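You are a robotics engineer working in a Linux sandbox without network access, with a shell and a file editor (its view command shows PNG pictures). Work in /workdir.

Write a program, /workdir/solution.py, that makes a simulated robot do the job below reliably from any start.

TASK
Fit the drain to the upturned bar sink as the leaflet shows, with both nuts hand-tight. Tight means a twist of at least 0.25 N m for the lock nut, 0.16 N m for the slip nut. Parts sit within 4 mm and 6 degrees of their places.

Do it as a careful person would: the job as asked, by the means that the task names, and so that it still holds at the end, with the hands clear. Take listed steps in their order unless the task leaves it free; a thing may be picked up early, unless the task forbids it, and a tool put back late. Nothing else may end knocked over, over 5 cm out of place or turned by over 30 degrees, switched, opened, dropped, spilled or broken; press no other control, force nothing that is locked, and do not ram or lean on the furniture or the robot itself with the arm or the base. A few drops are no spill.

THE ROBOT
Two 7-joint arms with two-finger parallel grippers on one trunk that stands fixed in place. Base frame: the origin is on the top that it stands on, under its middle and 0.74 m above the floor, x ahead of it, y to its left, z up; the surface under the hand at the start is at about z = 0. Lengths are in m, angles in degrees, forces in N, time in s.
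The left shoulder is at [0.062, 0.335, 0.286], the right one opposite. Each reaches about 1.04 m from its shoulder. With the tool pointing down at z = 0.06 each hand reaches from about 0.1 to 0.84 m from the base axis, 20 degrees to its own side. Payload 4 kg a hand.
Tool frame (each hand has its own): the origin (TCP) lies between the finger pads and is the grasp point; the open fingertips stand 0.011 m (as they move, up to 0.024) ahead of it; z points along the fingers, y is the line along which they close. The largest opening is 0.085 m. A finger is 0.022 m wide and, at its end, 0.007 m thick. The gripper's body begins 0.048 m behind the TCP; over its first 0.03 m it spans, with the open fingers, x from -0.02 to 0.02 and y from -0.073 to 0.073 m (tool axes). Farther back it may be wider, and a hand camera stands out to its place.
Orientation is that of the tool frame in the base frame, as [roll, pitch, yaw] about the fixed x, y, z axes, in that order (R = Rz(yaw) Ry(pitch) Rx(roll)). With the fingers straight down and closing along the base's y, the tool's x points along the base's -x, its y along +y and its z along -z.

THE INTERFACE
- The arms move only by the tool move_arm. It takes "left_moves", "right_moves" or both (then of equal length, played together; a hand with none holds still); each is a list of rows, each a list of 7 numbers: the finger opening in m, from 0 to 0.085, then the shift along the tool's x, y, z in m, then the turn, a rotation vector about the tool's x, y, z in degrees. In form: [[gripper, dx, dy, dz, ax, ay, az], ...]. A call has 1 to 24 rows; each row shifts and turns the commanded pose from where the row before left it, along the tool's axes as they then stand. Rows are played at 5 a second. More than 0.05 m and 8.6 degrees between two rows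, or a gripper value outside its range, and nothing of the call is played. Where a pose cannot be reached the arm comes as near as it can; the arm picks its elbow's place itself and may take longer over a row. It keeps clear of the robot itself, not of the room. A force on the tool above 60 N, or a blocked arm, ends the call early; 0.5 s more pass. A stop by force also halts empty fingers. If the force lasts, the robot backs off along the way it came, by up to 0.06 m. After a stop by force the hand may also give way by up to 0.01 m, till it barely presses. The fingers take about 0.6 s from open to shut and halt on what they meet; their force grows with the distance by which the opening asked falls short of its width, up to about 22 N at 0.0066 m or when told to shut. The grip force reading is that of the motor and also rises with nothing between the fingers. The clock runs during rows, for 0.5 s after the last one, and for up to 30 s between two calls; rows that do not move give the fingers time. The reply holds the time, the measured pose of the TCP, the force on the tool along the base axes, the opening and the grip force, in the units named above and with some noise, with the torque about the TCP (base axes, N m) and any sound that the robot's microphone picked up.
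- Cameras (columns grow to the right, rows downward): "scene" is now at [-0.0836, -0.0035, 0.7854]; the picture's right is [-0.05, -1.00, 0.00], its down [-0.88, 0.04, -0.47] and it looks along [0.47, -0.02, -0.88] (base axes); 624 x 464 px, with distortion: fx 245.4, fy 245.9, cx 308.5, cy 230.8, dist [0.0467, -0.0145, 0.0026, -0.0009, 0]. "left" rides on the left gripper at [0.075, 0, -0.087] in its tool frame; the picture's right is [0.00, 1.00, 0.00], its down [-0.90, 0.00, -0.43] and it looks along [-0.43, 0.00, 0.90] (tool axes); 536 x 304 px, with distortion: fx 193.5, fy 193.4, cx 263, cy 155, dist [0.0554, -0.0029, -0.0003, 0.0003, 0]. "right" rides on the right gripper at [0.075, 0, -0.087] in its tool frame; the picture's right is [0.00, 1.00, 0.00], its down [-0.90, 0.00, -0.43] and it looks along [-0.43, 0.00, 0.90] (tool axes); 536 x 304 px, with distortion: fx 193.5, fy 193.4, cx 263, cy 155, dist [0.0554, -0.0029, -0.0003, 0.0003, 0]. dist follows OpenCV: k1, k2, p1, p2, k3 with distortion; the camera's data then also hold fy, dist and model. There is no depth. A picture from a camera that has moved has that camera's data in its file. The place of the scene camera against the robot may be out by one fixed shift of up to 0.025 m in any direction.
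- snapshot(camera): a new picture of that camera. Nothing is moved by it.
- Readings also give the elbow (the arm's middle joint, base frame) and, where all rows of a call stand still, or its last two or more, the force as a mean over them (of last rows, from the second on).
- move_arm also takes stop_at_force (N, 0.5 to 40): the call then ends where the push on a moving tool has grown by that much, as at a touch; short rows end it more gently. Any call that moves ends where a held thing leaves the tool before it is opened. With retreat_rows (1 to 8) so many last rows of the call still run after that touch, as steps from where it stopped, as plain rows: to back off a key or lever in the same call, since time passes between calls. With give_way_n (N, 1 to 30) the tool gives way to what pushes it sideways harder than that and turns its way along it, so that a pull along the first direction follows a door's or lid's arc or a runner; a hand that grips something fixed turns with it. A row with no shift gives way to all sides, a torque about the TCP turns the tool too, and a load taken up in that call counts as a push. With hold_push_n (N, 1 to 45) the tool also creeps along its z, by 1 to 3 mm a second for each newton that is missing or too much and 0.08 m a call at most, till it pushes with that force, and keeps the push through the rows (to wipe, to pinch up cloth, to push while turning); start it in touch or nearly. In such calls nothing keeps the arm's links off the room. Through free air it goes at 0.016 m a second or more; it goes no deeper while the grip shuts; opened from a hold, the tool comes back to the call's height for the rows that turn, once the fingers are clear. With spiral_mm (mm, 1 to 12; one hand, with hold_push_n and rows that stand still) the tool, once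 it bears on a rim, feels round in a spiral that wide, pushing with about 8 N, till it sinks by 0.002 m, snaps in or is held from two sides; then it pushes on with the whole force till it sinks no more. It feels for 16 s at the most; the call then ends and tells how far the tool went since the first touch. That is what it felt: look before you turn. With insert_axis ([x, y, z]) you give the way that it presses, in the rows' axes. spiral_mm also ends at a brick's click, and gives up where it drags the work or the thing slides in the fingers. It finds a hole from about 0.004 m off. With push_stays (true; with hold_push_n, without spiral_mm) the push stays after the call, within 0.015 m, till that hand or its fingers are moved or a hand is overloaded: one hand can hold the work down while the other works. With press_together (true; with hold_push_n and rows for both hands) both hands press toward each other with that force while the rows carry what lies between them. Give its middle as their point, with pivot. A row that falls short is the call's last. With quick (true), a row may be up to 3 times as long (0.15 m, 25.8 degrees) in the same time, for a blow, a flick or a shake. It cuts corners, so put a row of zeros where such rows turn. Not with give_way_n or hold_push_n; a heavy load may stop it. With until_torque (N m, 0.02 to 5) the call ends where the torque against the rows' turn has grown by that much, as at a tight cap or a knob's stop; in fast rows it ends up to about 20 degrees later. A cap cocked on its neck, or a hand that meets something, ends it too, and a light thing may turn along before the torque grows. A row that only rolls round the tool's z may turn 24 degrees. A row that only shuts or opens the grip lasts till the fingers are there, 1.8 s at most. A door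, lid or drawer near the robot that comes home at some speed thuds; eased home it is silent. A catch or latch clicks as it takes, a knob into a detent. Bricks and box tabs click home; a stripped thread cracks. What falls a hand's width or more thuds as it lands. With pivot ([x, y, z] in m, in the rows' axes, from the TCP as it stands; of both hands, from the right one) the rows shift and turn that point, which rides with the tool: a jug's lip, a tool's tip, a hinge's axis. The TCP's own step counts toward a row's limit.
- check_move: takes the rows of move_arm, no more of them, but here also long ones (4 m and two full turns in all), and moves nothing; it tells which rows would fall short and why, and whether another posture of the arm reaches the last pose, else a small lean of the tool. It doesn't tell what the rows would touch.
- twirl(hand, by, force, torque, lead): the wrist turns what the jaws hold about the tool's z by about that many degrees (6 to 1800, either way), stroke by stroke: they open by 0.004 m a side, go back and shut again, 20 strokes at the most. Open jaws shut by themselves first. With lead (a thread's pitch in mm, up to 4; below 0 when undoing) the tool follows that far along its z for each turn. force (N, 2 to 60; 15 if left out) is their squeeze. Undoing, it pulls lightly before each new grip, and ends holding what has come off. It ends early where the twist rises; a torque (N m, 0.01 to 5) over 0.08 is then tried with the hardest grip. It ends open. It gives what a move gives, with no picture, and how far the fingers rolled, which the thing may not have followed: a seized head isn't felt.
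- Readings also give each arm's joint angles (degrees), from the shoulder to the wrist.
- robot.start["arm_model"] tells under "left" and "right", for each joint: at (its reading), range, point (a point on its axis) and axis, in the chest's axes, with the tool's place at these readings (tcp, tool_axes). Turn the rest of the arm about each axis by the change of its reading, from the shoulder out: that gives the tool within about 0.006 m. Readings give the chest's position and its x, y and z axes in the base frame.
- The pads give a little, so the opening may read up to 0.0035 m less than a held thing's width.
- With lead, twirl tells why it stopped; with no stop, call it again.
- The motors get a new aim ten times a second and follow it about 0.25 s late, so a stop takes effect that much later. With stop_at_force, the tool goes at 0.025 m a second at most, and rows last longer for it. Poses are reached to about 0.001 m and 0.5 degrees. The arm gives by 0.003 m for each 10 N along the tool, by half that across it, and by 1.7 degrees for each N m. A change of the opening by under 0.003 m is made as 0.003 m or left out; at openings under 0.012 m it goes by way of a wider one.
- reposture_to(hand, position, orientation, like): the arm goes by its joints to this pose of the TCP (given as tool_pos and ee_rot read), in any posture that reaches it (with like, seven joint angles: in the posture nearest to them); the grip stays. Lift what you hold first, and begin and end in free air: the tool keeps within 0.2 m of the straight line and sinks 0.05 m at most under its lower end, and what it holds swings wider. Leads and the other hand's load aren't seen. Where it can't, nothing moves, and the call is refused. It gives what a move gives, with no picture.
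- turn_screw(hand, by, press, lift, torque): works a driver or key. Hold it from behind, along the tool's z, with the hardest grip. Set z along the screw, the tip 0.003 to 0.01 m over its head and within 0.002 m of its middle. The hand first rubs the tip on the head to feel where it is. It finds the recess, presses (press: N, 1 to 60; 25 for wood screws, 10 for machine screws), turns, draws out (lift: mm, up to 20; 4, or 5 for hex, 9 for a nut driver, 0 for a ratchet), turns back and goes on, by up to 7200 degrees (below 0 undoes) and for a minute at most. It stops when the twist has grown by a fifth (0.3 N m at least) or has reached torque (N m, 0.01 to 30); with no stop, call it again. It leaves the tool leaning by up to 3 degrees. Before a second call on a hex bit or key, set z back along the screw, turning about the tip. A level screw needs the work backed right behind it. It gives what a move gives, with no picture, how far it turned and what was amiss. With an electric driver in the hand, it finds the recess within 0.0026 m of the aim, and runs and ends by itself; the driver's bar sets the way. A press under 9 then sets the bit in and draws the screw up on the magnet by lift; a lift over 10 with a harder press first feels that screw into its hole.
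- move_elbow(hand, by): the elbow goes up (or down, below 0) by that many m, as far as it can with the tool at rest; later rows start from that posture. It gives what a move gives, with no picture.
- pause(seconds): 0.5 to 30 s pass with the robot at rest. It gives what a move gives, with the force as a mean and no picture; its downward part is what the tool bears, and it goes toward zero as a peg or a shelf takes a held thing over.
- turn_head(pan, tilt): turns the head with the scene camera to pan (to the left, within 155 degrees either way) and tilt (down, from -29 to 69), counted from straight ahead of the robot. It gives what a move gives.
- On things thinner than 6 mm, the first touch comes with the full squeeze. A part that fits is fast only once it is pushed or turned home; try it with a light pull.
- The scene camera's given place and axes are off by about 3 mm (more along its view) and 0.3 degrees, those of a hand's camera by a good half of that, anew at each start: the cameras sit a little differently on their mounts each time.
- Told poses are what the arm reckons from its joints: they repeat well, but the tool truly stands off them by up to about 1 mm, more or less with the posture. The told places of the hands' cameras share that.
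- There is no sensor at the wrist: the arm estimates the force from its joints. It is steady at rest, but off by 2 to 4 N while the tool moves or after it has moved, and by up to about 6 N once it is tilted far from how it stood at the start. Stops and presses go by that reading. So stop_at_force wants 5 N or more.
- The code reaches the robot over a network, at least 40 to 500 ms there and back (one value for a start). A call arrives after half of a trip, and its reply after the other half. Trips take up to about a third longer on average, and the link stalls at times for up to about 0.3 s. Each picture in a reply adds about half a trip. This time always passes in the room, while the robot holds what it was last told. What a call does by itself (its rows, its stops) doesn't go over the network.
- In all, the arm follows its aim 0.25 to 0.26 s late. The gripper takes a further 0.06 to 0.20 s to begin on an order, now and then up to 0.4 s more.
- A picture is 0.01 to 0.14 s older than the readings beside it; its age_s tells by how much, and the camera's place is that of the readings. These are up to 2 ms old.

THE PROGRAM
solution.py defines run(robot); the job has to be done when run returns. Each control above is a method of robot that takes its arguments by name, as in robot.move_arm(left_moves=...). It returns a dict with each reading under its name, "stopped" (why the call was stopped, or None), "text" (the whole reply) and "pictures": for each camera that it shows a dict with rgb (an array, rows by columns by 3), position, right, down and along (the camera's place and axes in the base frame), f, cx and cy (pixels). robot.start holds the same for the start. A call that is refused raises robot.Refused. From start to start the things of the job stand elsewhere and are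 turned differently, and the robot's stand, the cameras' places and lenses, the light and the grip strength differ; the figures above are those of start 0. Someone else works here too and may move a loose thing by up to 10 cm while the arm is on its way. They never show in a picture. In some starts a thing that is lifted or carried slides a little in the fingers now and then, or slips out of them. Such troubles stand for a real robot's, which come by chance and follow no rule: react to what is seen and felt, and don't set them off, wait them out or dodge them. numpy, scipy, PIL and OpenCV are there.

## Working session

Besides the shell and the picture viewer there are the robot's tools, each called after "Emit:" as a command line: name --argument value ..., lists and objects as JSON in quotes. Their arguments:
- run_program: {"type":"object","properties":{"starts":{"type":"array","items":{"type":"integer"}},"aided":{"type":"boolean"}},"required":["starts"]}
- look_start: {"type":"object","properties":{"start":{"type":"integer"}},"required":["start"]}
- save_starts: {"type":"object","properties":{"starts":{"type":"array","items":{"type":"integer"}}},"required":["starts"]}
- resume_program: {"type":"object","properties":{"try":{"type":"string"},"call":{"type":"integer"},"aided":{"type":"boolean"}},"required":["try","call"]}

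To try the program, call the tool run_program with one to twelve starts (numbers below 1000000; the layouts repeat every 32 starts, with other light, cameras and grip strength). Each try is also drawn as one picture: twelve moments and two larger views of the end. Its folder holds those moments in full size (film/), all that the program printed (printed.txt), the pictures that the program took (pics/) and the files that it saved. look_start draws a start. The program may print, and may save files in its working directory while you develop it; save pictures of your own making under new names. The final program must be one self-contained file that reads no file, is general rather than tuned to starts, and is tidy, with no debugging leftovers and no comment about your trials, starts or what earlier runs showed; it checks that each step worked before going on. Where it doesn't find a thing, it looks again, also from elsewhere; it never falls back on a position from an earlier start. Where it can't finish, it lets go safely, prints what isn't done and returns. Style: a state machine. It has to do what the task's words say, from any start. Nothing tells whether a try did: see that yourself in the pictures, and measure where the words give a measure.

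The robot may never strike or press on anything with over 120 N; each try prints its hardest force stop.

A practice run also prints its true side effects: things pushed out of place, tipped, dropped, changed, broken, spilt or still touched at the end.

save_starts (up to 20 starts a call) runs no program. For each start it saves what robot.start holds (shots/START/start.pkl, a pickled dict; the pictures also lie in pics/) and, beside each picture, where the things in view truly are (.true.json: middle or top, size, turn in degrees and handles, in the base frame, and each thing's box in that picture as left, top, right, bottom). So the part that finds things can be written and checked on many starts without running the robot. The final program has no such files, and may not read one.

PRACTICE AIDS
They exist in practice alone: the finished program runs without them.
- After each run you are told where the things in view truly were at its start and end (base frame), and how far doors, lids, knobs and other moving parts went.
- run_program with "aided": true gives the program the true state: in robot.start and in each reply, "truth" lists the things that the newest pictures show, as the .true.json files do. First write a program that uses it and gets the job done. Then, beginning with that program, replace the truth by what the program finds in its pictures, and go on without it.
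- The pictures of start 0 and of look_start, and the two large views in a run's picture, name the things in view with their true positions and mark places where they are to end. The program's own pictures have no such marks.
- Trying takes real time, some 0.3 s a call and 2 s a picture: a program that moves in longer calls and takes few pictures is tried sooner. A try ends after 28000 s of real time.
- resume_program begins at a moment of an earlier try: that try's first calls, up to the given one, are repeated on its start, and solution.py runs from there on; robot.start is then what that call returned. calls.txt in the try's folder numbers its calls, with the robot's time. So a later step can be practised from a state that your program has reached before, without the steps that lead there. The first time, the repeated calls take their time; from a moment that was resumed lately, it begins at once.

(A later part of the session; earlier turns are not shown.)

View /workdir/dev/m.png

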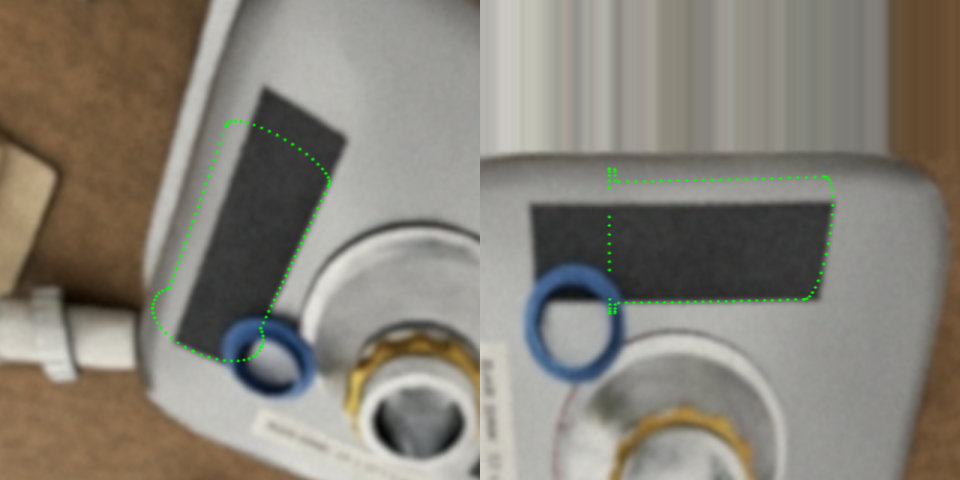

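```bash
cd /workdir; cmp solution.py dev/final_v1.py && echo same; wc -l solution.py src/*; cat src/d_room.py
```

```text
same
  2108 solution.py
   129 src/a_geom.py
   216 src/b_things.py
   243 src/c_vision.py
   149 src/d_room.py
   363 src/e_arm.py
   291 src/f_eyes.py
   717 src/g_job.py
  4216 total
# ---------------------------------------------------------------------------- the room

def rod(start, end, radius):
    """A cylinder, as foot, axis, length and radius, that covers both ends."""
    axis = unit(end - start)
    return start - radius * axis, axis, length(end - start) + 2 * radius, radius


def cylinders(part, pose):
    """Cylinders that together cover a part."""
    found = []
    for (r0, z0, _), (r1, z1, _) in zip(part.profile, part.profile[1:]):
        pieces = 0 if z1 <= z0 else 1 if r0 == r1 else 3
        for k in range(pieces):
            radius = max(r0 + (r1 - r0) * k / pieces, part.width / 2)
            found.append((pose.outward((z0 + (z1 - z0) * k / pieces) * UP), pose.axis,
                          (z1 - z0) / pieces, radius))
    return found


def cylinder_gap(points, foot, axis, extent, radius):
    offset = points - foot
    along = offset @ axis
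    aside = np.sqrt(np.maximum(np.sum(offset * offset, axis=-1) - along ** 2, 0))
    return np.hypot(np.maximum(aside - radius, 0), np.maximum(np.maximum(-along, along - extent), 0))


def excess(value, scale):
    return (np.maximum(value, 0) / scale) ** 2


class Room:
    """What is known to stand where, and where the pictures have shown free space."""
    CELL = 0.0125
    CORNER = np.array([-0.5, -1.0])
    LEVELS = np.array([0.0, 0.04, 0.09, 0.14, 0.20, 0.30])
    SINKAGE = 0.004     # fingertips may come this much nearer to what a part lies on

    def __init__(self, shoulders, pan):
        self.shoulders, self.pan = shoulders, pan
        self.sink = None
        self.fitted = {}        # part on the outlet: height of its foot
        self.loose = {}         # other part: its pose
        self.last_seen = {}     # part: where to begin looking for it
        self.lifted = set()     # parts that may have fallen onto the sink
        self.cells = np.pad(np.dstack(np.mgrid[:128, :160]) * self.CELL + self.CORNER,
                            ((0, 0), (0, 0), (0, 1)))
        self.free = np.zeros((len(self.LEVELS) - 1, 128, 160), bool)
        self.bounds = self.leeway = None

    def on_outlet(self, z):
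        return Pose(np.array([*self.sink.p[:2], z]), np.eye(3))

    def stack(self, without=None):
        return [(part, self.on_outlet(z)) for part, z in {OUTLET: SINK_TOP, **self.fitted}.items()
                if part is not without]

    def stack_top(self):
        return max(pose.p[2] + part.height for part, pose in self.stack())

    def on_drain(self, part, pose):
        """Whether a loose part is round the outlet or on it."""
        return length((pose.outward(part.height / 2 * UP) - self.sink.p)[:2]) < 0.02 + part.radius

    def beside_sink(self, points):
        """How far points lie outside the bowl's wall; negative within it."""
        half = np.interp(points[..., 2], (0, SINK_TOP), SINK_HALF)[..., None]
        over = np.abs(self.sink.inward(points)[..., :2]) - half + 0.04
        return length(np.maximum(over, 0)) - 0.04

    def ground(self, point):
        """The level of the sink, its rim or the table below a point."""
        beside = self.beside_sink(point)
        return SINK_TOP if beside < 0 < point[2] - 0.1 else RIM_TOP if beside < RIM_WIDTH else 0.0

    def depth_within(self, points, without=None):
        """How deep points would be within the sink or the drain; the drain's mouth is open."""
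        z, stack = points[:, 2], self.stack(without)
        girth = np.max([part.radius_at(z - pose.p[2]) for part, pose in stack], axis=0)
        in_drain = np.minimum(girth - length((points - self.sink.p)[:, :2]),
                              max(pose.p[2] + part.height for part, pose in stack) - 0.008 - z)
        return np.maximum(in_drain, np.minimum(-self.beside_sink(points), SINK_TOP - z))

    def behind_sink(self, points, eye):
        rays = eye - points
        return np.any([(self.beside_sink(points + rays * ((z - points[:, 2:]) / rays[:, 2:])) < 0)
                       & (points[:, 2] < z - 0.01) for z in (0.04, 0.08, SINK_TOP)], axis=0)

    def screens(self, part):
        """The things that may hide a part, or be mistaken for it."""
        return self.stack(without=part) + [(other, pose) for other, pose in self.loose.items()
                                           if other is not part and other in (SHELL, TAILPIECE)]

    def trunk(self):
        ahead = heading(self.pan)
        return [(np.zeros(3), UP, 0.09, 0.052),
                rod(0.045 * ahead + 0.1 * UP, -0.085 * ahead + 0.1 * UP, 0.028),
                rod(0.1 * UP, -0.17 * ahead + 0.78 * UP, 0.024)]

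    def gaps(self, points, without=None, extra=()):
        """The distances of points from the sink and from each other solid thing."""
        solids = [self.trunk(), [c for item in self.stack(without) for c in cylinders(*item)]]
        solids += [[(shoulder * [1, 1, 0], UP, 0.34, 0.048)] for shoulder in self.shoulders]
        solids += [cylinders(part, pose) for part, pose in self.loose.items() if part is not without]
        solids += [list(extra)] if extra else []
        above = points[..., 2] - SINK_TOP + self.SINKAGE
        return np.array([np.hypot(np.maximum(self.beside_sink(points), 0), np.maximum(above, 0))]
                        + [np.min([cylinder_gap(points, *c) for c in solid], axis=0)
                           for solid in solids])

    def note(self, picture):
        """Whatever lies between a camera and bare table is free, and so is the air above it."""
        for level, z in enumerate(self.LEVELS[:-1]):
            uv = picture.pixels(self.cells + z * UP)
            self.free[level:] |= picture.at(picture.bare(strict=z < 0.08), uv)
        patches = ndimage.label(ndimage.binary_opening(self.free[0], np.ones((3, 3))))[0]
        areas = np.bincount(patches.ravel()) * (np.arange(patches.max() + 1) > 0)
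        table = self.cells[areas[patches] > 0.2 * areas.max()]
        around = [shoulder + circle(0.15, 0) for shoulder in self.shoulders]
        self.bounds = ConvexHull(np.vstack([table] + around)[:, :2]).equations
        known = self.beside_sink(self.cells) < 0.035
        for place, radius in ([(s, 0.07) for s in self.shoulders] + [(np.zeros(3), 0.12)]
                              + [(pose.p, part.radius + 0.025) for part, pose in self.loose.items()]):
            known |= length((self.cells - place)[..., :2]) < radius
        known |= self.inside(self.cells) < 0
        self.leeway = np.array([ndimage.distance_transform_edt(free | known) * self.CELL
                                for free in self.free])

    def inside(self, points):
        """How far points lie within the table's edge, beyond which there may be a wall."""
        return -np.max(points[..., :2] @ self.bounds[:, :2].T + self.bounds[:, 2], axis=-1)

    def clearings(self, near, shoulder):
        """Spots of bare table with room all round and in easy reach of a shoulder, nearest first."""
        roomy = ndimage.distance_transform_edt(self.free[0]) * self.CELL > 0.075
        spots = self.cells[::3, ::3][roomy[::3, ::3]]
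        spots = spots[(self.gaps(spots).min(axis=0) > 0.09) & (self.inside(spots) > 0.12)
                      & (np.abs(length((spots - shoulder)[:, :2]) - 0.43) < 0.2)]
        return spots[np.argsort(length(spots - near))]

    def unknown(self, points, radii):
        """On each level, how near each set of balls comes to what is not known to be free."""
        cell = np.clip(np.round((points[..., :2] - self.CORNER) / self.CELL).astype(int), 0,
                       np.array(self.free.shape[1:]) - 1)
        level = np.searchsorted(self.LEVELS[1:], points[..., 2] - radii)
        return np.array([np.where(level == k, leeway[cell[..., 0], cell[..., 1]] - radii, 1.0).min(axis=-1)
                         for k, leeway in enumerate(self.leeway)]).clip(min=0)
```

```bash
cd /workdir; cat src/f_eyes.py
```

```text
# ---------------------------------------------------------------------------- finding things

LEVEL = np.eye(3)[:2]
SPOKES = np.arange(0, 360, 10)          # bearings from the middle of a ring
CLOSE_MATCH, FAR_MATCH = 0.6, 0.4       # least match in a hand's picture and in the scene's


def fit_beside(picture, outline_at, guess, shifts, spread, either=False):
    """Fit a pose, beginning from the shift of the guess that matches best."""
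    merit = picture.match(outline_at(guess), guess, shifts, either)
    return fit(picture, outline_at, guess.moved(shifts[merit.argmax()]), spread, either=either)


def find_pads(room, picture, held=(), play=0.0):
    """The sink's pose in a picture, its height free by about play; None if its pads do not show."""
    others = room.stack() + list(held) if room.sink else []
    for guess in (room.sink, None):
        if guess is None:
            guess, others = search_sink(picture), list(held)
        match, pose = fit_beside(picture, lambda pose: pad_outline(pose, picture.camera.p, others), guess,
                                 grid(0.036, 0.0015, LEVEL), (0.03, 0.03, play, 0, 0, 10))
        if match > 0.65:
            return pose
    return None


def locate_sink(room, picture, held=()):
    """Update the sink's pose from a picture. Tells whether its pads show there."""
    pose = find_pads(room, picture, held)
    room.sink = pose or room.sink
    return pose is not None


def mount_error(room, pictures):
    """The error of a camera's mount that makes the pads agree in its pictures, or None."""
    def misses(x):
        sink = nudged(room.sink, np.array([x[6], x[7], 0, 0, 0, x[8]]))
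        for picture, _ in views:
            picture.remount(x[:6])
        return np.concatenate([edge_misses(picture, sink, edges) for picture, edges in views])

    views = []
    for picture in pictures:
        pose = find_pads(room, picture, play=0.005)
        if pose:
            room.sink = pose.moved((SINK_TOP - pose.p[2]) * UP)
            outline = pad_outline(pose, picture.camera.p, room.stack(), 0.002)
            views.append((picture, picture.edges(outline, pose, 1.5)))
    if not views:
        return None
    x = solve(misses, np.zeros(9), np.array([0.002, 0.002, 0.003, 0.2, 0.2, 0.2, 0.02, 0.02, 5]))
    room.sink = nudged(room.sink, np.array([x[6], x[7], 0, 0, 0, x[8]]))
    return x[:6]


def supports(room, picture, part, near, reach, fallen, propped):
    """Sets of spots in a picture on which a part might rest."""
    levels = [0.0] + [REST_TOP] * (part in RINGS or propped)
    if fallen and part in room.lifted and picture.hand is not None:
        levels += list(np.arange(SINK_TOP, room.stack_top() + 0.01, 0.02 if propped else 1))
    for z in levels:
        spots = picture.ground(z, 3 if propped else 2)
        if near is not None:
            spots = spots[length((spots - near)[:, :2]) < reach]
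        from_outlet = length((spots - room.sink.p)[:, :2])
        if z > SINK_TOP:
            yield spots[from_outlet < 0.03 + part.radius / 2]
        elif z == SINK_TOP:
            yield spots[room.beside_sink(spots) < 0]
        else:
            keep = (room.beside_sink(spots) > 0) & (length(spots[:, :2]) > 0.05)
            for other, pose in room.loose.items():
                if other in PARTS[:PARTS.index(part)]:
                    keep &= length((spots - pose.p)[:, :2]) > other.radius
            yield spots[keep & (room.inside(spots) > -0.1)]


def postures(part):
    """Sets of axes with which a part might rest, whether it is then propped up, and a handicap."""
    yield [UP], False, 0.0
    if part in (WASHER, TAILPIECE, SLIP_NUT, SHELL):
        yield [-UP], False, 0.03
    if part in ROLLING:
        yield [turn(ROLLING[part] * heading(a)) @ UP for a in range(0, 360, 15)], False, 0.03
    for tilt in (0, 12, 25, 40, 56, 72) if part in RINGS + (SHELL,) else (0, 18, 40, 65, 90):
        axes = [turn(tilt * heading(a)) @ UP for a in range(0, 360 if tilt else 1, 30)]
        yield axes, True, 0.03 if part in RINGS else 0.06


def plausible(room, picture, part, pose, slack):
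    """Whether a part could have this pose: it is not within anything, and most of it shows."""
    points, eye = pose.outward(part.cloud), picture.camera.p
    if room.depth_within(points, without=part).max() > slack:
        return False
    shows = picture.sees(points) & ~room.behind_sink(points, eye)
    for other, at in room.screens(part):
        shows &= cast(other, at.inward(eye), (points - eye) @ at.R)[0] > 1
    if shows.mean() < 0.55:
        return False
    face = shows & (cast(part, pose.inward(eye), (points - eye) @ pose.R)[1] > 0.5)
    colour = picture.at(picture.colour, picture.pixels(points[face])).sum(axis=0) / max(face.sum(), 1)
    if part.tint == "bright" and colour[2] < 0.72 * colour[1]:      # brass, not steel
        return False
    if part is TAILPIECE:       # the dark pads have much the same outline
        return colour[2] > 0.87
    outline = part_outline(part, pose, eye, (), part.radius / 8)
    if part is SHELL and on_side(pose) and pose.axis[2] < 0.2:      # a plain shape, that much else has
        return picture.amid_table(outline, pose)
    return len(outline.points) > 55


def doubtful(pose):
    """Whether a sighting needs a second one: the sink's edges mislead, and so do odd postures."""
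    return on_sink(pose) or abs(pose.axis[2]) < 0.97


def must_lie_flat(picture, part, pose):
    """Whether a part is nearly level, with bare table all round and so nothing to prop it up."""
    around = pose.outward(part.height / 2 * UP) * [1, 1, 0] + circle(part.radius + 0.02, 0, 24)
    return part not in RINGS and abs(pose.axis[2]) > 0.85 and picture.shows_table(around)


def flipped(part, pose):
    return pose.carrying(Pose(part.height * UP, turn([180, 0, 0])))


def slid(picture, pose, point, z):
    """A pose slid along the line of sight through a point of it, till that is at the level z."""
    ray = picture.camera.p - point
    return pose.moved(ray * (z - point[2]) / ray[2])


def grounded(room, picture, part, pose):
    """A low pose, brought to rest on the table or on the sink's rim."""
    points = pose.outward(part.cloud)
    foot = points[points[:, 2] < points[:, 2].min() + 0.001].mean(axis=0)
    return slid(picture, pose, foot, room.ground(foot)) if foot[2] < RIM_TOP + 0.002 else pose


def sharpened(room, picture, part, guess):
    """The pose close to a tilted guess, and on the same level, that matches best."""
    shifts, level = grid(0.0045, 0.0015, LEVEL), guess.outward(part.cloud)[:, 2].min()
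    for step in (0.16, 0.08):
        foot, tries = np.array([*guess.outward(part.height / 2 * UP)[:2], level]), []
        for axis in unit(np.vstack([UP, circle(step, 1, 6)])) @ guess.R.T:
            pose = lying(part, foot, axis)
            outline = part_outline(part, pose, picture.camera.p, room.screens(part), part.radius / 6)
            merit = picture.match(outline, pose, shifts, on_sink(pose))
            tries.append((merit.max(), pose.moved(shifts[merit.argmax()])))
        guess = max(tries, key=rating)[1]
    return guess


def fit_resting(room, picture, part, guess):
    """Fit a part near a guess; unless it is clearly propped up, it rests as in the guess."""
    def fit_near(start, spread=(0.01, 0.01, 0, 0, 0, 8)):
        return fit_part(picture, part, grounded(room, picture, part, start), spread,
                        room.screens(part), either=on_sink(guess))

    match, pose = fit_near(guess)
    if picture.hand is None:
        return match, pose
    if part is WASHER or (part is TAILPIECE and on_side(pose)):      # much alike either way round
        other = fit_near(flipped(part, pose))
        if misfit(picture, part, other[1]) < misfit(picture, part, pose) - 0.1:
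            match, pose = other
    for _ in range(0 if must_lie_flat(picture, part, pose) else 3):
        better, loose = fit_near(pose, (0.005, 0.005, 0.005, 8, 8, 8))
        if better < match + (0.02 if 0.05 < abs(pose.axis[2]) < 0.995 else 0.08):
            break
        match, pose = better, loose
    if part in RINGS and abs(pose.axis[2]) > 0.99 and abs(pose.p[2] - REST_TOP) < 0.014:
        on_rest = fit_near(slid(picture, Pose(pose.p, np.eye(3)), pose.p, REST_TOP))
        if on_rest[0] > match - 0.07:
            match, pose = on_rest
    return match, flipped(part, pose) if part in RINGS + (LOCK_NUT,) and pose.axis[2] < 0 else pose


def sight(room, picture, part, near=None, reach=0.15, thorough=False, shun=()):
    """The pose of a part in a picture, or None."""
    match, pose = best_match(room, picture, part, near, reach, thorough, shun)
    return pose if match > (FAR_MATCH if picture.hand is None else CLOSE_MATCH) else None


def best_match(room, picture, part, near=None, reach=0.15, thorough=False, shun=(), witness=None):
    """What looks most like a part, as match and pose. A thorough search tries odd postures too.

    A doubtful pose must also show in the witness picture."""
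    best, sure = (0.0, None), False
    for axes, propped, handicap in itertools.islice(postures(part), None if thorough else 1):
        if propped and sure:
            break
        guesses = []
        for spots in supports(room, picture, part, near, reach, thorough, propped):
            for place in shun:
                spots = spots[length((spots - place)[:, :2]) > 0.035]
            for axis in axes:
                guesses += search_part(picture, part, axis, spots)
        guesses = (guess for _, guess in sorted(guesses, key=rating, reverse=True)
                   if plausible(room, picture, part, guess, 0.012)
                   and not (propped and must_lie_flat(picture, part, guess)))
        for guess in itertools.islice(guesses, 4):
            if propped or (part is SHELL and on_side(guess)):
                guess = sharpened(room, picture, part, guess)
            match, pose = fit_resting(room, picture, part, guess)
            if match - handicap < best[0] or not plausible(room, picture, part, pose, 0.005):
                continue
            if not (witness and doubtful(pose)) or fit_resting(room, witness, part, pose)[0] > CLOSE_MATCH:
                best = (match - handicap, pose)
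        sure = not propped and best[0] > (0.95 if part in RINGS else 0.78)
    return best


def fit_held(picture, part, held):
    """Where a held part now is in the tool frame: as it was, unless it has clearly slid.

    A part between the jaws can only sink and pitch; a ring, pinched by its wall, can do more."""
    hand, ring, starts = picture.hand, part in RINGS, []
    axes, before = attitude(hand.yaw), hand.carrying(held)
    unmoved, _ = fit_part(picture, part, before, (5e-4, 5e-4, 5e-4, 0, 1, 0), (), axes, True)
    slides = np.array([(x, 0, z) for x in range(-10 * ring, 10 * ring + 1, 2)
                       for z in range(-2, 13)]) @ axes.T / 1000
    for pitch, droop in itertools.product((0, -7, 7, -14, 14, -22, 22), (0, -8, 8) if ring else [0]):
        guess = nudged(before, np.array([0, 0, 0, droop, pitch, 0]), axes, (part.grip + 0.004) * UP)
        outline = part_outline(part, guess, picture.camera.p)
        merit = picture.match(outline, guess, slides, True) - 0.004 * abs(pitch)
        starts.append((merit.max(), guess.moved(slides[merit.argmax()])))
    spread = (0.003, 0.002, 0.003, 5, 5, 0) if ring else (7e-4, 5e-4, 0.002, 0, 3, 0)
    match, pose = fit_part(picture, part, max(starts, key=rating)[1], spread, (), axes, True)
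    return pose.seen_from(hand) if match > max(unmoved + (0.06 if ring else 0.15), 0.55) else held


def fit_from_above(picture, part, held):
    """Where a held part now is in the tool frame, seen along its axis, so that no tilt shows."""
    match, pose = fit_beside(picture, lambda pose: part_outline(part, pose, picture.camera.p, (), 0.002),
                             picture.hand.carrying(held), grid(0.006, 0.0005, LEVEL),
                             (0.0015, 0.0015, 0, 0, 0, 0), either=True)
    return pose.seen_from(picture.hand) if match > 0.45 else held


def tube_offset(room, picture, nut):
    """How far the tailpiece, seen through the slip nut, is off the outlet's axis; None if gone."""
    def mouth(pose):
        outline = part_outline(TAILPIECE, pose, picture.camera.p, [(SLIP_NUT, nut)], 0.002)
        return outline.only((outline.points[:, 2] > 0.075) & (length(outline.points[:, :2]) < 0.017))

    seat = room.on_outlet(TAILPIECE.seat)
    match, pose = fit_beside(picture, mouth, seat, grid(0.004, 0.0005, LEVEL), (0.003, 0.003, 0, 0, 0, 0))
    return pose.p - seat.p if match > CLOSE_MATCH else None


def fit_seated(room, picture, part):
    """The pose of a part at its place on the outlet, square or cocked; None if it is not there."""
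    seat, others = room.on_outlet(part.seat), room.stack(without=part)
    square, _ = fit_part(picture, part, seat, (4e-4, 4e-4, 0.001, 0, 0, 0), others, either=True)
    if part in NUTS:        # turning squares a nut up
        return seat if square > (0.35 if part is LOCK_NUT else 0.55) else None
    guesses = [lying(part, seat.p, axis) for axis in [UP, *unit(circle(0.18, 1, 6))]]
    match, pose = max((fit_part(picture, part, guess, (0.003, 0.003, 0.003, 6, 6, 0), others,
                                either=True) for guess in guesses), key=rating)
    if match > max(square + (0.04 if part in RINGS else 0.12), CLOSE_MATCH) and not seated(room, part, pose):
        return pose
    return seat if square > 0.55 else None


def seated(room, part, pose):
    return (angle_between(pose.axis, UP) < 5 and pose.p[2] < part.seat + 0.003
            and length((pose.p - room.sink.p)[:2]) < 0.0035 and pose.p[2] > part.seat - 0.005)


def footing(picture, ring):
    """For each of SPOKES, a cost for what the fingers would meet if they pinched the ring there.

    Edges beside the wall tell of uneven ground; on the rest, the place is between the ribs."""
    x, y = np.mgrid[-0.08:0.08:0.001, -0.08:0.08:0.001]
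    level = ring.p + np.dstack([x, y, 0 * x]) @ tipped_to(ring.axis).T
    uv = picture.pixels(level).astype(np.float32)
    flat = cv2.remap(np.log(picture.tinted("light")), uv[..., 0], uv[..., 1], cv2.INTER_LINEAR)
    along_x, along_y = np.gradient(cv2.GaussianBlur(flat, (0, 0), 1.0))
    slopes = np.where(picture.sees(level), along_x + 1j * along_y, 0)
    costs = []
    for spoke in SPOKES:
        place = (x + 1j * y) * np.exp(-1j * np.radians(spoke))
        lanes = (np.abs(np.abs(place.real - WALL) - 0.018) < 0.007) & (np.abs(place.imag) < 0.016)
        costs.append(np.mean(np.abs(slopes[lanes]) ** 2) / 0.03 ** 2)
    if abs(ring.p[2] - REST_TOP) < 0.004 and angle_between(ring.axis, UP) < 5:
        ribs = np.degrees(np.angle(np.sum(slopes[np.hypot(x, y) < 0.038] ** 2))) / 2 + 90
        return np.array(costs) / 10 + np.minimum(excess(np.abs(wrap(2 * (SPOKES - ribs))) / 2, 9), 16)
    return np.array(costs)
```

```bash
cd /workdir; sed -n 1,380p src/g_job.py
```

```text
# ---------------------------------------------------------------------------- the job

YAWS = range(0, 360, 15)
LEANS = range(-48, 49, 8)
MOST_SLANT = 36             # of the hand to a part that it puts on
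FLAT_LEAN = 55              # of the hand at a ring that lies flat
HOVER = 0.025               # of a held part over the drain, while the camera lines them up
MOST_STEPS = 80             # states entered for one part before the job is given up
LOCK_TORQUE = 0.38
LONG_STROKE, SHORT_STROKE = (90, 0.3), (30, 0.4)    # swing, and the torque at which it ends early
STROKE_LEAN, STROKE_OPENING = 45, 0.072


def jaw_pose(base, yaw, lean, width, grip, rise=0.0022):
    """The tool pose that closes on the axis of base with the fingertips grip above it.

    Leaning fingertips cross the axis no more than rise above their low corner."""
    R, side, slope = attitude(yaw, lean), (1 if lean >= 0 else -1), np.radians(abs(lean))
    inset = min(PAD_WIDTH / 2 * np.cos(slope), rise / max(np.tan(slope), 1e-6))
    corner = grip * UP - side * inset * heading(yaw)
    return base.carrying(Pose(corner - R @ [-side * PAD_WIDTH / 2, 0, fingertip(width)], R))


def views(target, distance, leans, yaws=YAWS):
    """Tool poses whose camera looks at the target from that distance."""
    attitudes = [attitude(yaw, lean) for lean in leans for yaw in yaws]
    return [Pose(target - R @ (CAMERA + distance * CAMERA_VIEW), R) for R in attitudes]


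def differ(pose, other, shift, tilt):
    return length(pose.p - other.p) > shift or angle_between(pose.axis, other.axis) > tilt


def sidelong(part, slant):
    """Whether the slip nut is held so that the palm passes beside the tailpiece, not over it."""
    return (np.abs(slant - STROKE_LEAN) < 7) & (part is SLIP_NUT)


def awkward(part, slant):
    """Whether a part that is held at this slant has to be taken anew before it is put on."""
    return (np.abs(slant) > MOST_SLANT) & (part not in RINGS) & ~sidelong(part, slant)


def ring_grasps(room, part, pose, footings):
    """Pinches of a ring's wall, and a cost for each.

    Where it lies on the ground, only the corners of steeply leaning fingers catch its edges."""
    frame, poses, costs = Pose(pose.p, tipped_to(pose.axis)), [], []
    for spoke, cost in zip(SPOKES, footings):
        wall, within = frame.outward(np.outer([WALL, WALL - 0.025], heading(spoke)))
        leans = LEANS if wall[2] - room.ground(within) > 0.012 else [FLAT_LEAN] + [0] * (part is GASKET)
        for side, lean in itertools.product((-90, 90), leans):
            poses.append(jaw_pose(Pose(wall, frame.R), spoke + side, lean, part.width, 0.0, 0.0008))
            costs.append(cost + 3 * (leans is not LEANS))
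    return poses, np.array(costs)


def lip_grasps(pose):
    """Pinches of the upturned shell's lip, leaning so far that the wrist can turn it over."""
    frame = Pose(pose.p, tipped_to(-pose.axis))
    poses = [jaw_pose(Pose(frame.outward(WALL * heading(spoke)), frame.R), spoke + side, lean,
                      WALL_WIDTH, -0.007, 0.005)
             for spoke in SPOKES if abs(frame.R[2] @ heading(spoke)) < 0.2
             for side in (-90, 90) for lean in (62, 52)]
    return poses, np.zeros(len(poses))


def round_grasps(part, pose):
    """Grasps across a part that stands, stands on its head or lies on its side, and their costs."""
    yaws, leans, grip = YAWS, LEANS, part.grip
    if upright(pose) or part is SHELL:
        base = Pose(pose.p, tipped_to(pose.axis))
    elif pose.axis[2] < -0.7:
        base = Pose(pose.outward(part.height * UP), tipped_to(-pose.axis))
        leans, grip = (60, 50, 30, 0), 0.03 if part is TAILPIECE else 0.002
    else:
        middle = pose.outward(part.height / 2 * UP)
        base = Pose(middle, np.eye(3))
        yaws, leans, grip = bearing(pose.axis) + np.array([0, 180]), range(-50, 61, 10), -0.012
    rise = 0.0008 if part is WASHER else 0.0022       # its spigot is short
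    poses = [jaw_pose(base, yaw, lean, span(part, pose), grip, rise) for yaw in yaws for lean in leans]
    return poses, np.zeros(len(poses))


class Job:
    """The state machine. Each state is a method that gives the next state."""

    def __init__(self, robot):
        self.link = Link(robot)
        self.arms = [Arm(self.link, name) for name in HANDS]
        self.room = Room([arm.shoulder for arm in self.arms], robot.start["head pan, tilt"][0])
        for arm, other in zip(self.arms, self.arms[::-1]):
            arm.room, arm.other = self.room, other
        self.arm = self.arms[0]     # the arm at work
        self.tight = set()
        self.missed = set()         # parts that a whole search did not turn up
        self.footings = None        # how well the present ring can be pinched at each of SPOKES
        self.witness = None         # the picture in which the present part was last seen
        self.attempts = []          # part and tool pose of each failed grasp and of each placing
        self.ghosts = []            # part and place of each sighting that a closer look belied

    @property
    def undone(self):
        return [part for part in PARTS
                if part not in (self.tight if part in TIGHT_SEAT else self.room.fitted)]

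    @property
    def part(self):
        return self.undone[0]

    def run(self):
        state, steps = self.survey, Counter()
        while self.undone and state != self.finish and steps[self.part] < MOST_STEPS:
            steps[self.part] += 1
            try:
                state = state()
            except Setback as setback:
                print(f"Setback: {setback}.")
                state = self.recover
        self.finish()

    # ---- choosing an arm and a pose

    def choose(self, poses, extra=lambda arm: 0.0, arms=None, margin=ROOMY, **context):
        """Take the arm that suits one of these poses best. Gives its best poses in order."""
        options = []
        for arm in arms or self.arms:
            cost = (arm.burden(poses, margin, alone=True, **context) + extra(arm)
                    + np.array([arm.aim.apart(pose)[1] for pose in poses]) / 300)
            order = [k for k in np.argsort(cost)[:8] if np.isfinite(cost[k])]
            if order:
                options.append((cost[order[0]] + 0.5 * (arm is not self.arm), arm, order))
        if not options:
            raise NoWay("neither hand can get to where it is needed")
        _, self.arm, order = min(options, key=rating)
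        places = [poses[order[0]].p, poses[order[0]].outward(-WRIST * UP)]
        if not self.park(self.arm.other, places):       # the arm at work may bar its way
            self.park(self.arm)
            self.park(self.arm.other, places)
        return [poses[k] for k in order]

    def wariness(self, poses):
        """A cost for tool poses that are like those at which the present part was tried before."""
        return np.array([sum(6 * np.all(np.less(pose.apart(tried), (0.03, 25)))
                             for part, tried in self.attempts if part is self.part) for pose in poses])

    def park(self, arm, places=()):
        """Take an arm away from the sink and the other arm's work at places. Tells if it went."""
        other = arm.other
        reaches = np.array([self.room.sink.p, other.aim.p, *places]) - other.shoulder
        bearings, spans = np.array(sorted((bearing(reach), length(reach[:2])) for reach in reaches)).T
        busy = np.vstack([other.shoulder + np.linspace(0, np.interp(a, bearings, spans) * heading(a), 6)
                          for a in [*bearings, *np.arange(bearings[0], bearings[-1], 15)]])[:, :2]

        def crowding(pose):
            wrist = pose.outward(-WRIST * UP)
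            taken = np.vstack([np.linspace(arm.elbows(wrist), wrist, 4), pose.p])[:, :2]
            return excess(0.42 - length(taken[:, None] - busy).min(axis=1), 0.08).sum()

        poses = [arm.from_polar(around, out, 0.38, 0, 0)
                 for around in range(-135, 136, 15) for out in (0.17, 0.25, 0.33, 0.41)]
        cost = arm.burden(poses, ROOMY, alone=True) + [
            crowding(pose) + length(pose.p - arm.shoulder) + length(pose.p - arm.aim.p) for pose in poses]
        if arm.aim.p[2] < 0.35 or crowding(arm.aim) > cost.min() + 0.3:
            try:
                arm.travel([poses[k] for k in np.argsort(cost)[:5]])
            except NoWay:
                return False
        return True

    def look(self, target, distance, leans=(25, 10, 0), arms=None, yaws=YAWS):
        """A picture of the target from a hand's camera, at that distance if there is room."""
        poses = [pose for more in (0, 0.07, 0.2) for pose in views(target, distance + more, leans, yaws)]
        costs = [self.room.behind_sink(target + circle(0.04, 0), eye).sum()
                 + 120 * (length(eye - target) - distance)
                 for eye in (pose.outward(CAMERA) for pose in poses)]
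        goals = self.choose(poses, lambda arm: costs, arms, opening=WIDEST)
        if not self.arm.calibrated:
            self.calibrate()
        self.arm.travel(goals, opening=WIDEST)
        picture = self.arm.picture()
        self.room.note(picture)
        return picture

    def calibrate(self):
        """Look at the sink's pads from three sides, to learn how the hand's camera sits."""
        arm, room, pictures = self.arm, self.room, []
        outward = bearing(room.sink.p - arm.shoulder)
        for side in (-80, 0, 80):
            poses = views(room.sink.p, max(0.24, room.stack_top() + 0.03), (25, 12, 0),
                          outward + side + np.array([0, -20, 20]))
            cost = arm.burden(poses, ROOMY, WIDEST)
            if np.isfinite(cost.min()):
                arm.travel([poses[k] for k in np.argsort(cost)[:3]], opening=WIDEST)
                pictures.append(arm.picture())
                room.note(pictures[-1])
        mount = mount_error(room, pictures)
        if mount is not None:
            arm.mount, arm.calibrated = mount, True

    def find_sink(self, picture, held=()):
        if not locate_sink(self.room, picture, held):
            raise Setback("the sink does not show under the hand")

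    def scene_picture(self, pan=None):
        if pan is not None:
            self.link.call("turn_head", pan=float(np.clip(pan, -100, 100)), tilt=60.0)
            self.room.pan = self.link.readings["head pan, tilt"][0]
        return Picture(self.link.call("snapshot", camera="scene")["pictures"]["scene"], np.zeros(6))

    def note_waiting(self, picture):
        """Update where the later parts are, as far as a hand's picture shows them."""
        room = self.room
        for part in self.undone[1:]:
            if part in room.fitted:
                continue
            known = room.loose.get(part)
            pose = known and sight(room, picture, part, known.p, 0.04)
            pose = pose or sight(room, picture, part, picture.camera.p, 0.45)
            if pose:
                room.loose[part], room.last_seen[part] = pose, pose.p
            elif known and picture.shows_table(known.outward(part.cloud)):
                del room.loose[part]
        room.note(picture)

    # ---- the states

    def survey(self):
        """Find the sink and the parts, with the arms out of the way."""
        pictures = itertools.chain((self.scene_picture(pan) for pan in (None, 0, -35, 35)),
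                                   (arm.picture() for arm in self.arms))
        picture = next((p for p in pictures if locate_sink(self.room, p)), None)
        if picture is None:
            print("The sink is nowhere to be seen.")
            return self.finish
        self.room.note(picture)
        for arm in sorted(self.arms, key=lambda arm: length(arm.aim.p - arm.shoulder)):
            self.park(arm)
        pictures = (picture, self.scene_picture())
        self.room.note(pictures[1])
        for part in PARTS:
            match, pose = max((best_match(self.room, picture, part) for picture in pictures),
                              key=rating)
            if match > FAR_MATCH:
                self.room.loose[part], self.room.last_seen[part] = pose, pose.p
        return self.find

    def leads(self, part):
        """Places at which to look for a part, the likely ones first."""
        room, shun = self.room, []
        near = room.last_seen.get(part, room.sink.p)
        if part in room.last_seen:
            yield near
            shun.append(near)
        for pan in (None, bearing(near), bearing(near) - 45, bearing(near) + 45):
            for arm in (self.arm, self.arm.other):
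                self.park(arm, [near])
            pose = sight(room, self.scene_picture(pan), part, thorough=pan is not None, shun=shun)
            if pose:
                yield pose.p
                shun.append(pose.p)
        places = room.cells[6::14, 6::14].reshape(-1, 3)
        places = places[(room.inside(places) > 0.03) & (room.beside_sink(places) > 0)]
        yield from [room.sink.p, *places[np.argsort(length(places - near))]]

    def search(self, picture, near, reach, witness=None):
        """Search a hand's picture thoroughly for the present part. Gives match and pose."""
        ghosts = [place for part, place in self.ghosts if part is self.part]
        shun = [place for place in ghosts if sum(length(np.array(ghosts) - place) < 0.02) > 1]
        return best_match(self.room, picture, self.part, near, reach, True, shun, witness)

    def spot(self, picture, near, reach):
        """Note the present part if it shows in a picture, and in a second one if there is doubt."""
        part, room = self.part, self.room
        match, pose = self.search(picture, near, reach)
        if match > CLOSE_MATCH and doubtful(pose):
            room.loose[part], witness = pose, picture
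            try:
                picture = self.look(pose.p, 0.29, yaws=witness.hand.yaw + np.arange(60, 301, 15))
            finally:
                del room.loose[part]
            match, pose = self.search(picture, pose.p, 0.2, witness)
        if match < CLOSE_MATCH:
            return None
        self.note_found(picture, pose)
        self.note_waiting(picture)
        return pose

    def find(self):
        """Get a close look at the next part."""
        part, room = self.part, self.room
        room.loose.pop(part, None)
        for lead in self.leads(part):
            over_sink = room.beside_sink(lead * [1, 1, 0]) < 0
            target = np.array([*lead[:2], min(lead[2], room.stack_top()) if over_sink else 0.0])
            with suppress(NoWay):
                picture = self.look(target, 0.29)
                if over_sink:
                    locate_sink(room, picture)
                if self.spot(picture, target, 0.22):
                    return self.fetch
        print(f"The {part.name} is nowhere to be seen.")
        if part in self.missed:
            return self.finish
        self.missed.add(part)
        self.ghosts.clear()
        return self.check

    def note_found(self, picture, pose):
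        room = self.room
        room.loose = {part: at for part, at in room.loose.items() if length(at.p - pose.p) > 0.025}
        room.loose[self.part], room.last_seen[self.part] = pose, pose.p
        self.witness = picture
        if self.part in RINGS and picture.opening > 0.06:
            self.footings = footing(picture, pose)

    def look_again(self, picture, sure, enough):
        """The present part's pose from closer by, or None. A match under sure starts a search."""
        part, before = self.part, self.room.loose[self.part]
        match, pose = fit_resting(self.room, picture, part, before)
        if match < sure:
            better, other = self.search(picture, before.p, 0.15, self.witness)
            if better > max(match + 0.05, CLOSE_MATCH):
                match, pose = better, other
        if match < enough:
            self.ghosts.append((part, before.p))
            return None
        self.note_found(picture, pose)
        return pose

    def hidden(self, hand):
        """Whether the sink hides the present part from the camera of a hand at this pose."""
        points = self.room.loose[self.part].outward(self.part.cloud[::5])
        return self.room.behind_sink(points, hand.outward(CAMERA)).mean() > 0.3

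    def grasps(self, opening):
        """Choose an arm for the present part. Gives grasps after which it reaches the outlet."""
        part, pose = self.part, self.room.loose[self.part]
        poses, costs = (ring_grasps(self.room, part, pose, self.footings) if part in RINGS
                        else lip_grasps(pose) if pinched(part, pose) else round_grasps(part, pose))
        held = np.array([pose.axis @ grasp.R for grasp in poses])
        slants = np.round(np.degrees(np.arctan2(held[:, 0], -held[:, 2])))
        costs += self.wariness(poses) + [10 * self.hidden(grasp) for grasp in poses]
        if upright(pose):
            usual = excess(np.abs(slants), 11 if part in RINGS + (WASHER,) else 18) + 6 * (part is SLIP_NUT)
            costs += np.where(sidelong(part, slants), slants / 16, usual) + 8 * awkward(part, slants)
        else:
            costs += excess(np.abs(slants) - 45, 15)
        above = self.room.on_outlet(self.room.stack_top() + 0.03)

        def extra(arm):
            def burden(poses):
                return arm.burden(poses, SNUG, opening, part, alone=True)

            onward = {slant: burden([jaw_pose(above, yaw, slant, part.width, part.grip)
                                     for yaw in YAWS]).min() for slant in set(slants)}
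            return (costs + burden([backed(grasp, STANDOFF) for grasp in poses]) / 3
                    + [min(onward[slant], 30) * upright(pose) for slant in slants])

        return self.choose(poses, extra, margin=SNUG, opening=opening, without=part)

    def pick(self):
        """Take the present part, with one look from just behind the grasp and one from there."""
        part, room = self.part, self.room
        pose = room.loose[part]
        opening = 0.032 if pinched(part, pose) else min(span(part, pose) + 0.022, WIDEST)
        goals = [backed(grasp, STANDOFF) for grasp in self.grasps(opening)]
        arm = self.arm
        if not arm.calibrated:
            self.calibrate()
        self.attempts.append((part, backed(goals[0], -STANDOFF)))
        goal = arm.travel(goals, lambda goal: [backed(goal, -STANDOFF)], opening=WIDEST)
        self.attempts[-1] = (part, backed(goal, -STANDOFF))
        picture = arm.picture()
        self.note_waiting(picture)
        seen = self.look_again(picture, 0.78 if upright(pose) else 0.9, CLOSE_MATCH)
        if seen is None:
            return self.find
        if differ(seen, pose, 0.006, 8):
            self.attempts.pop()
```

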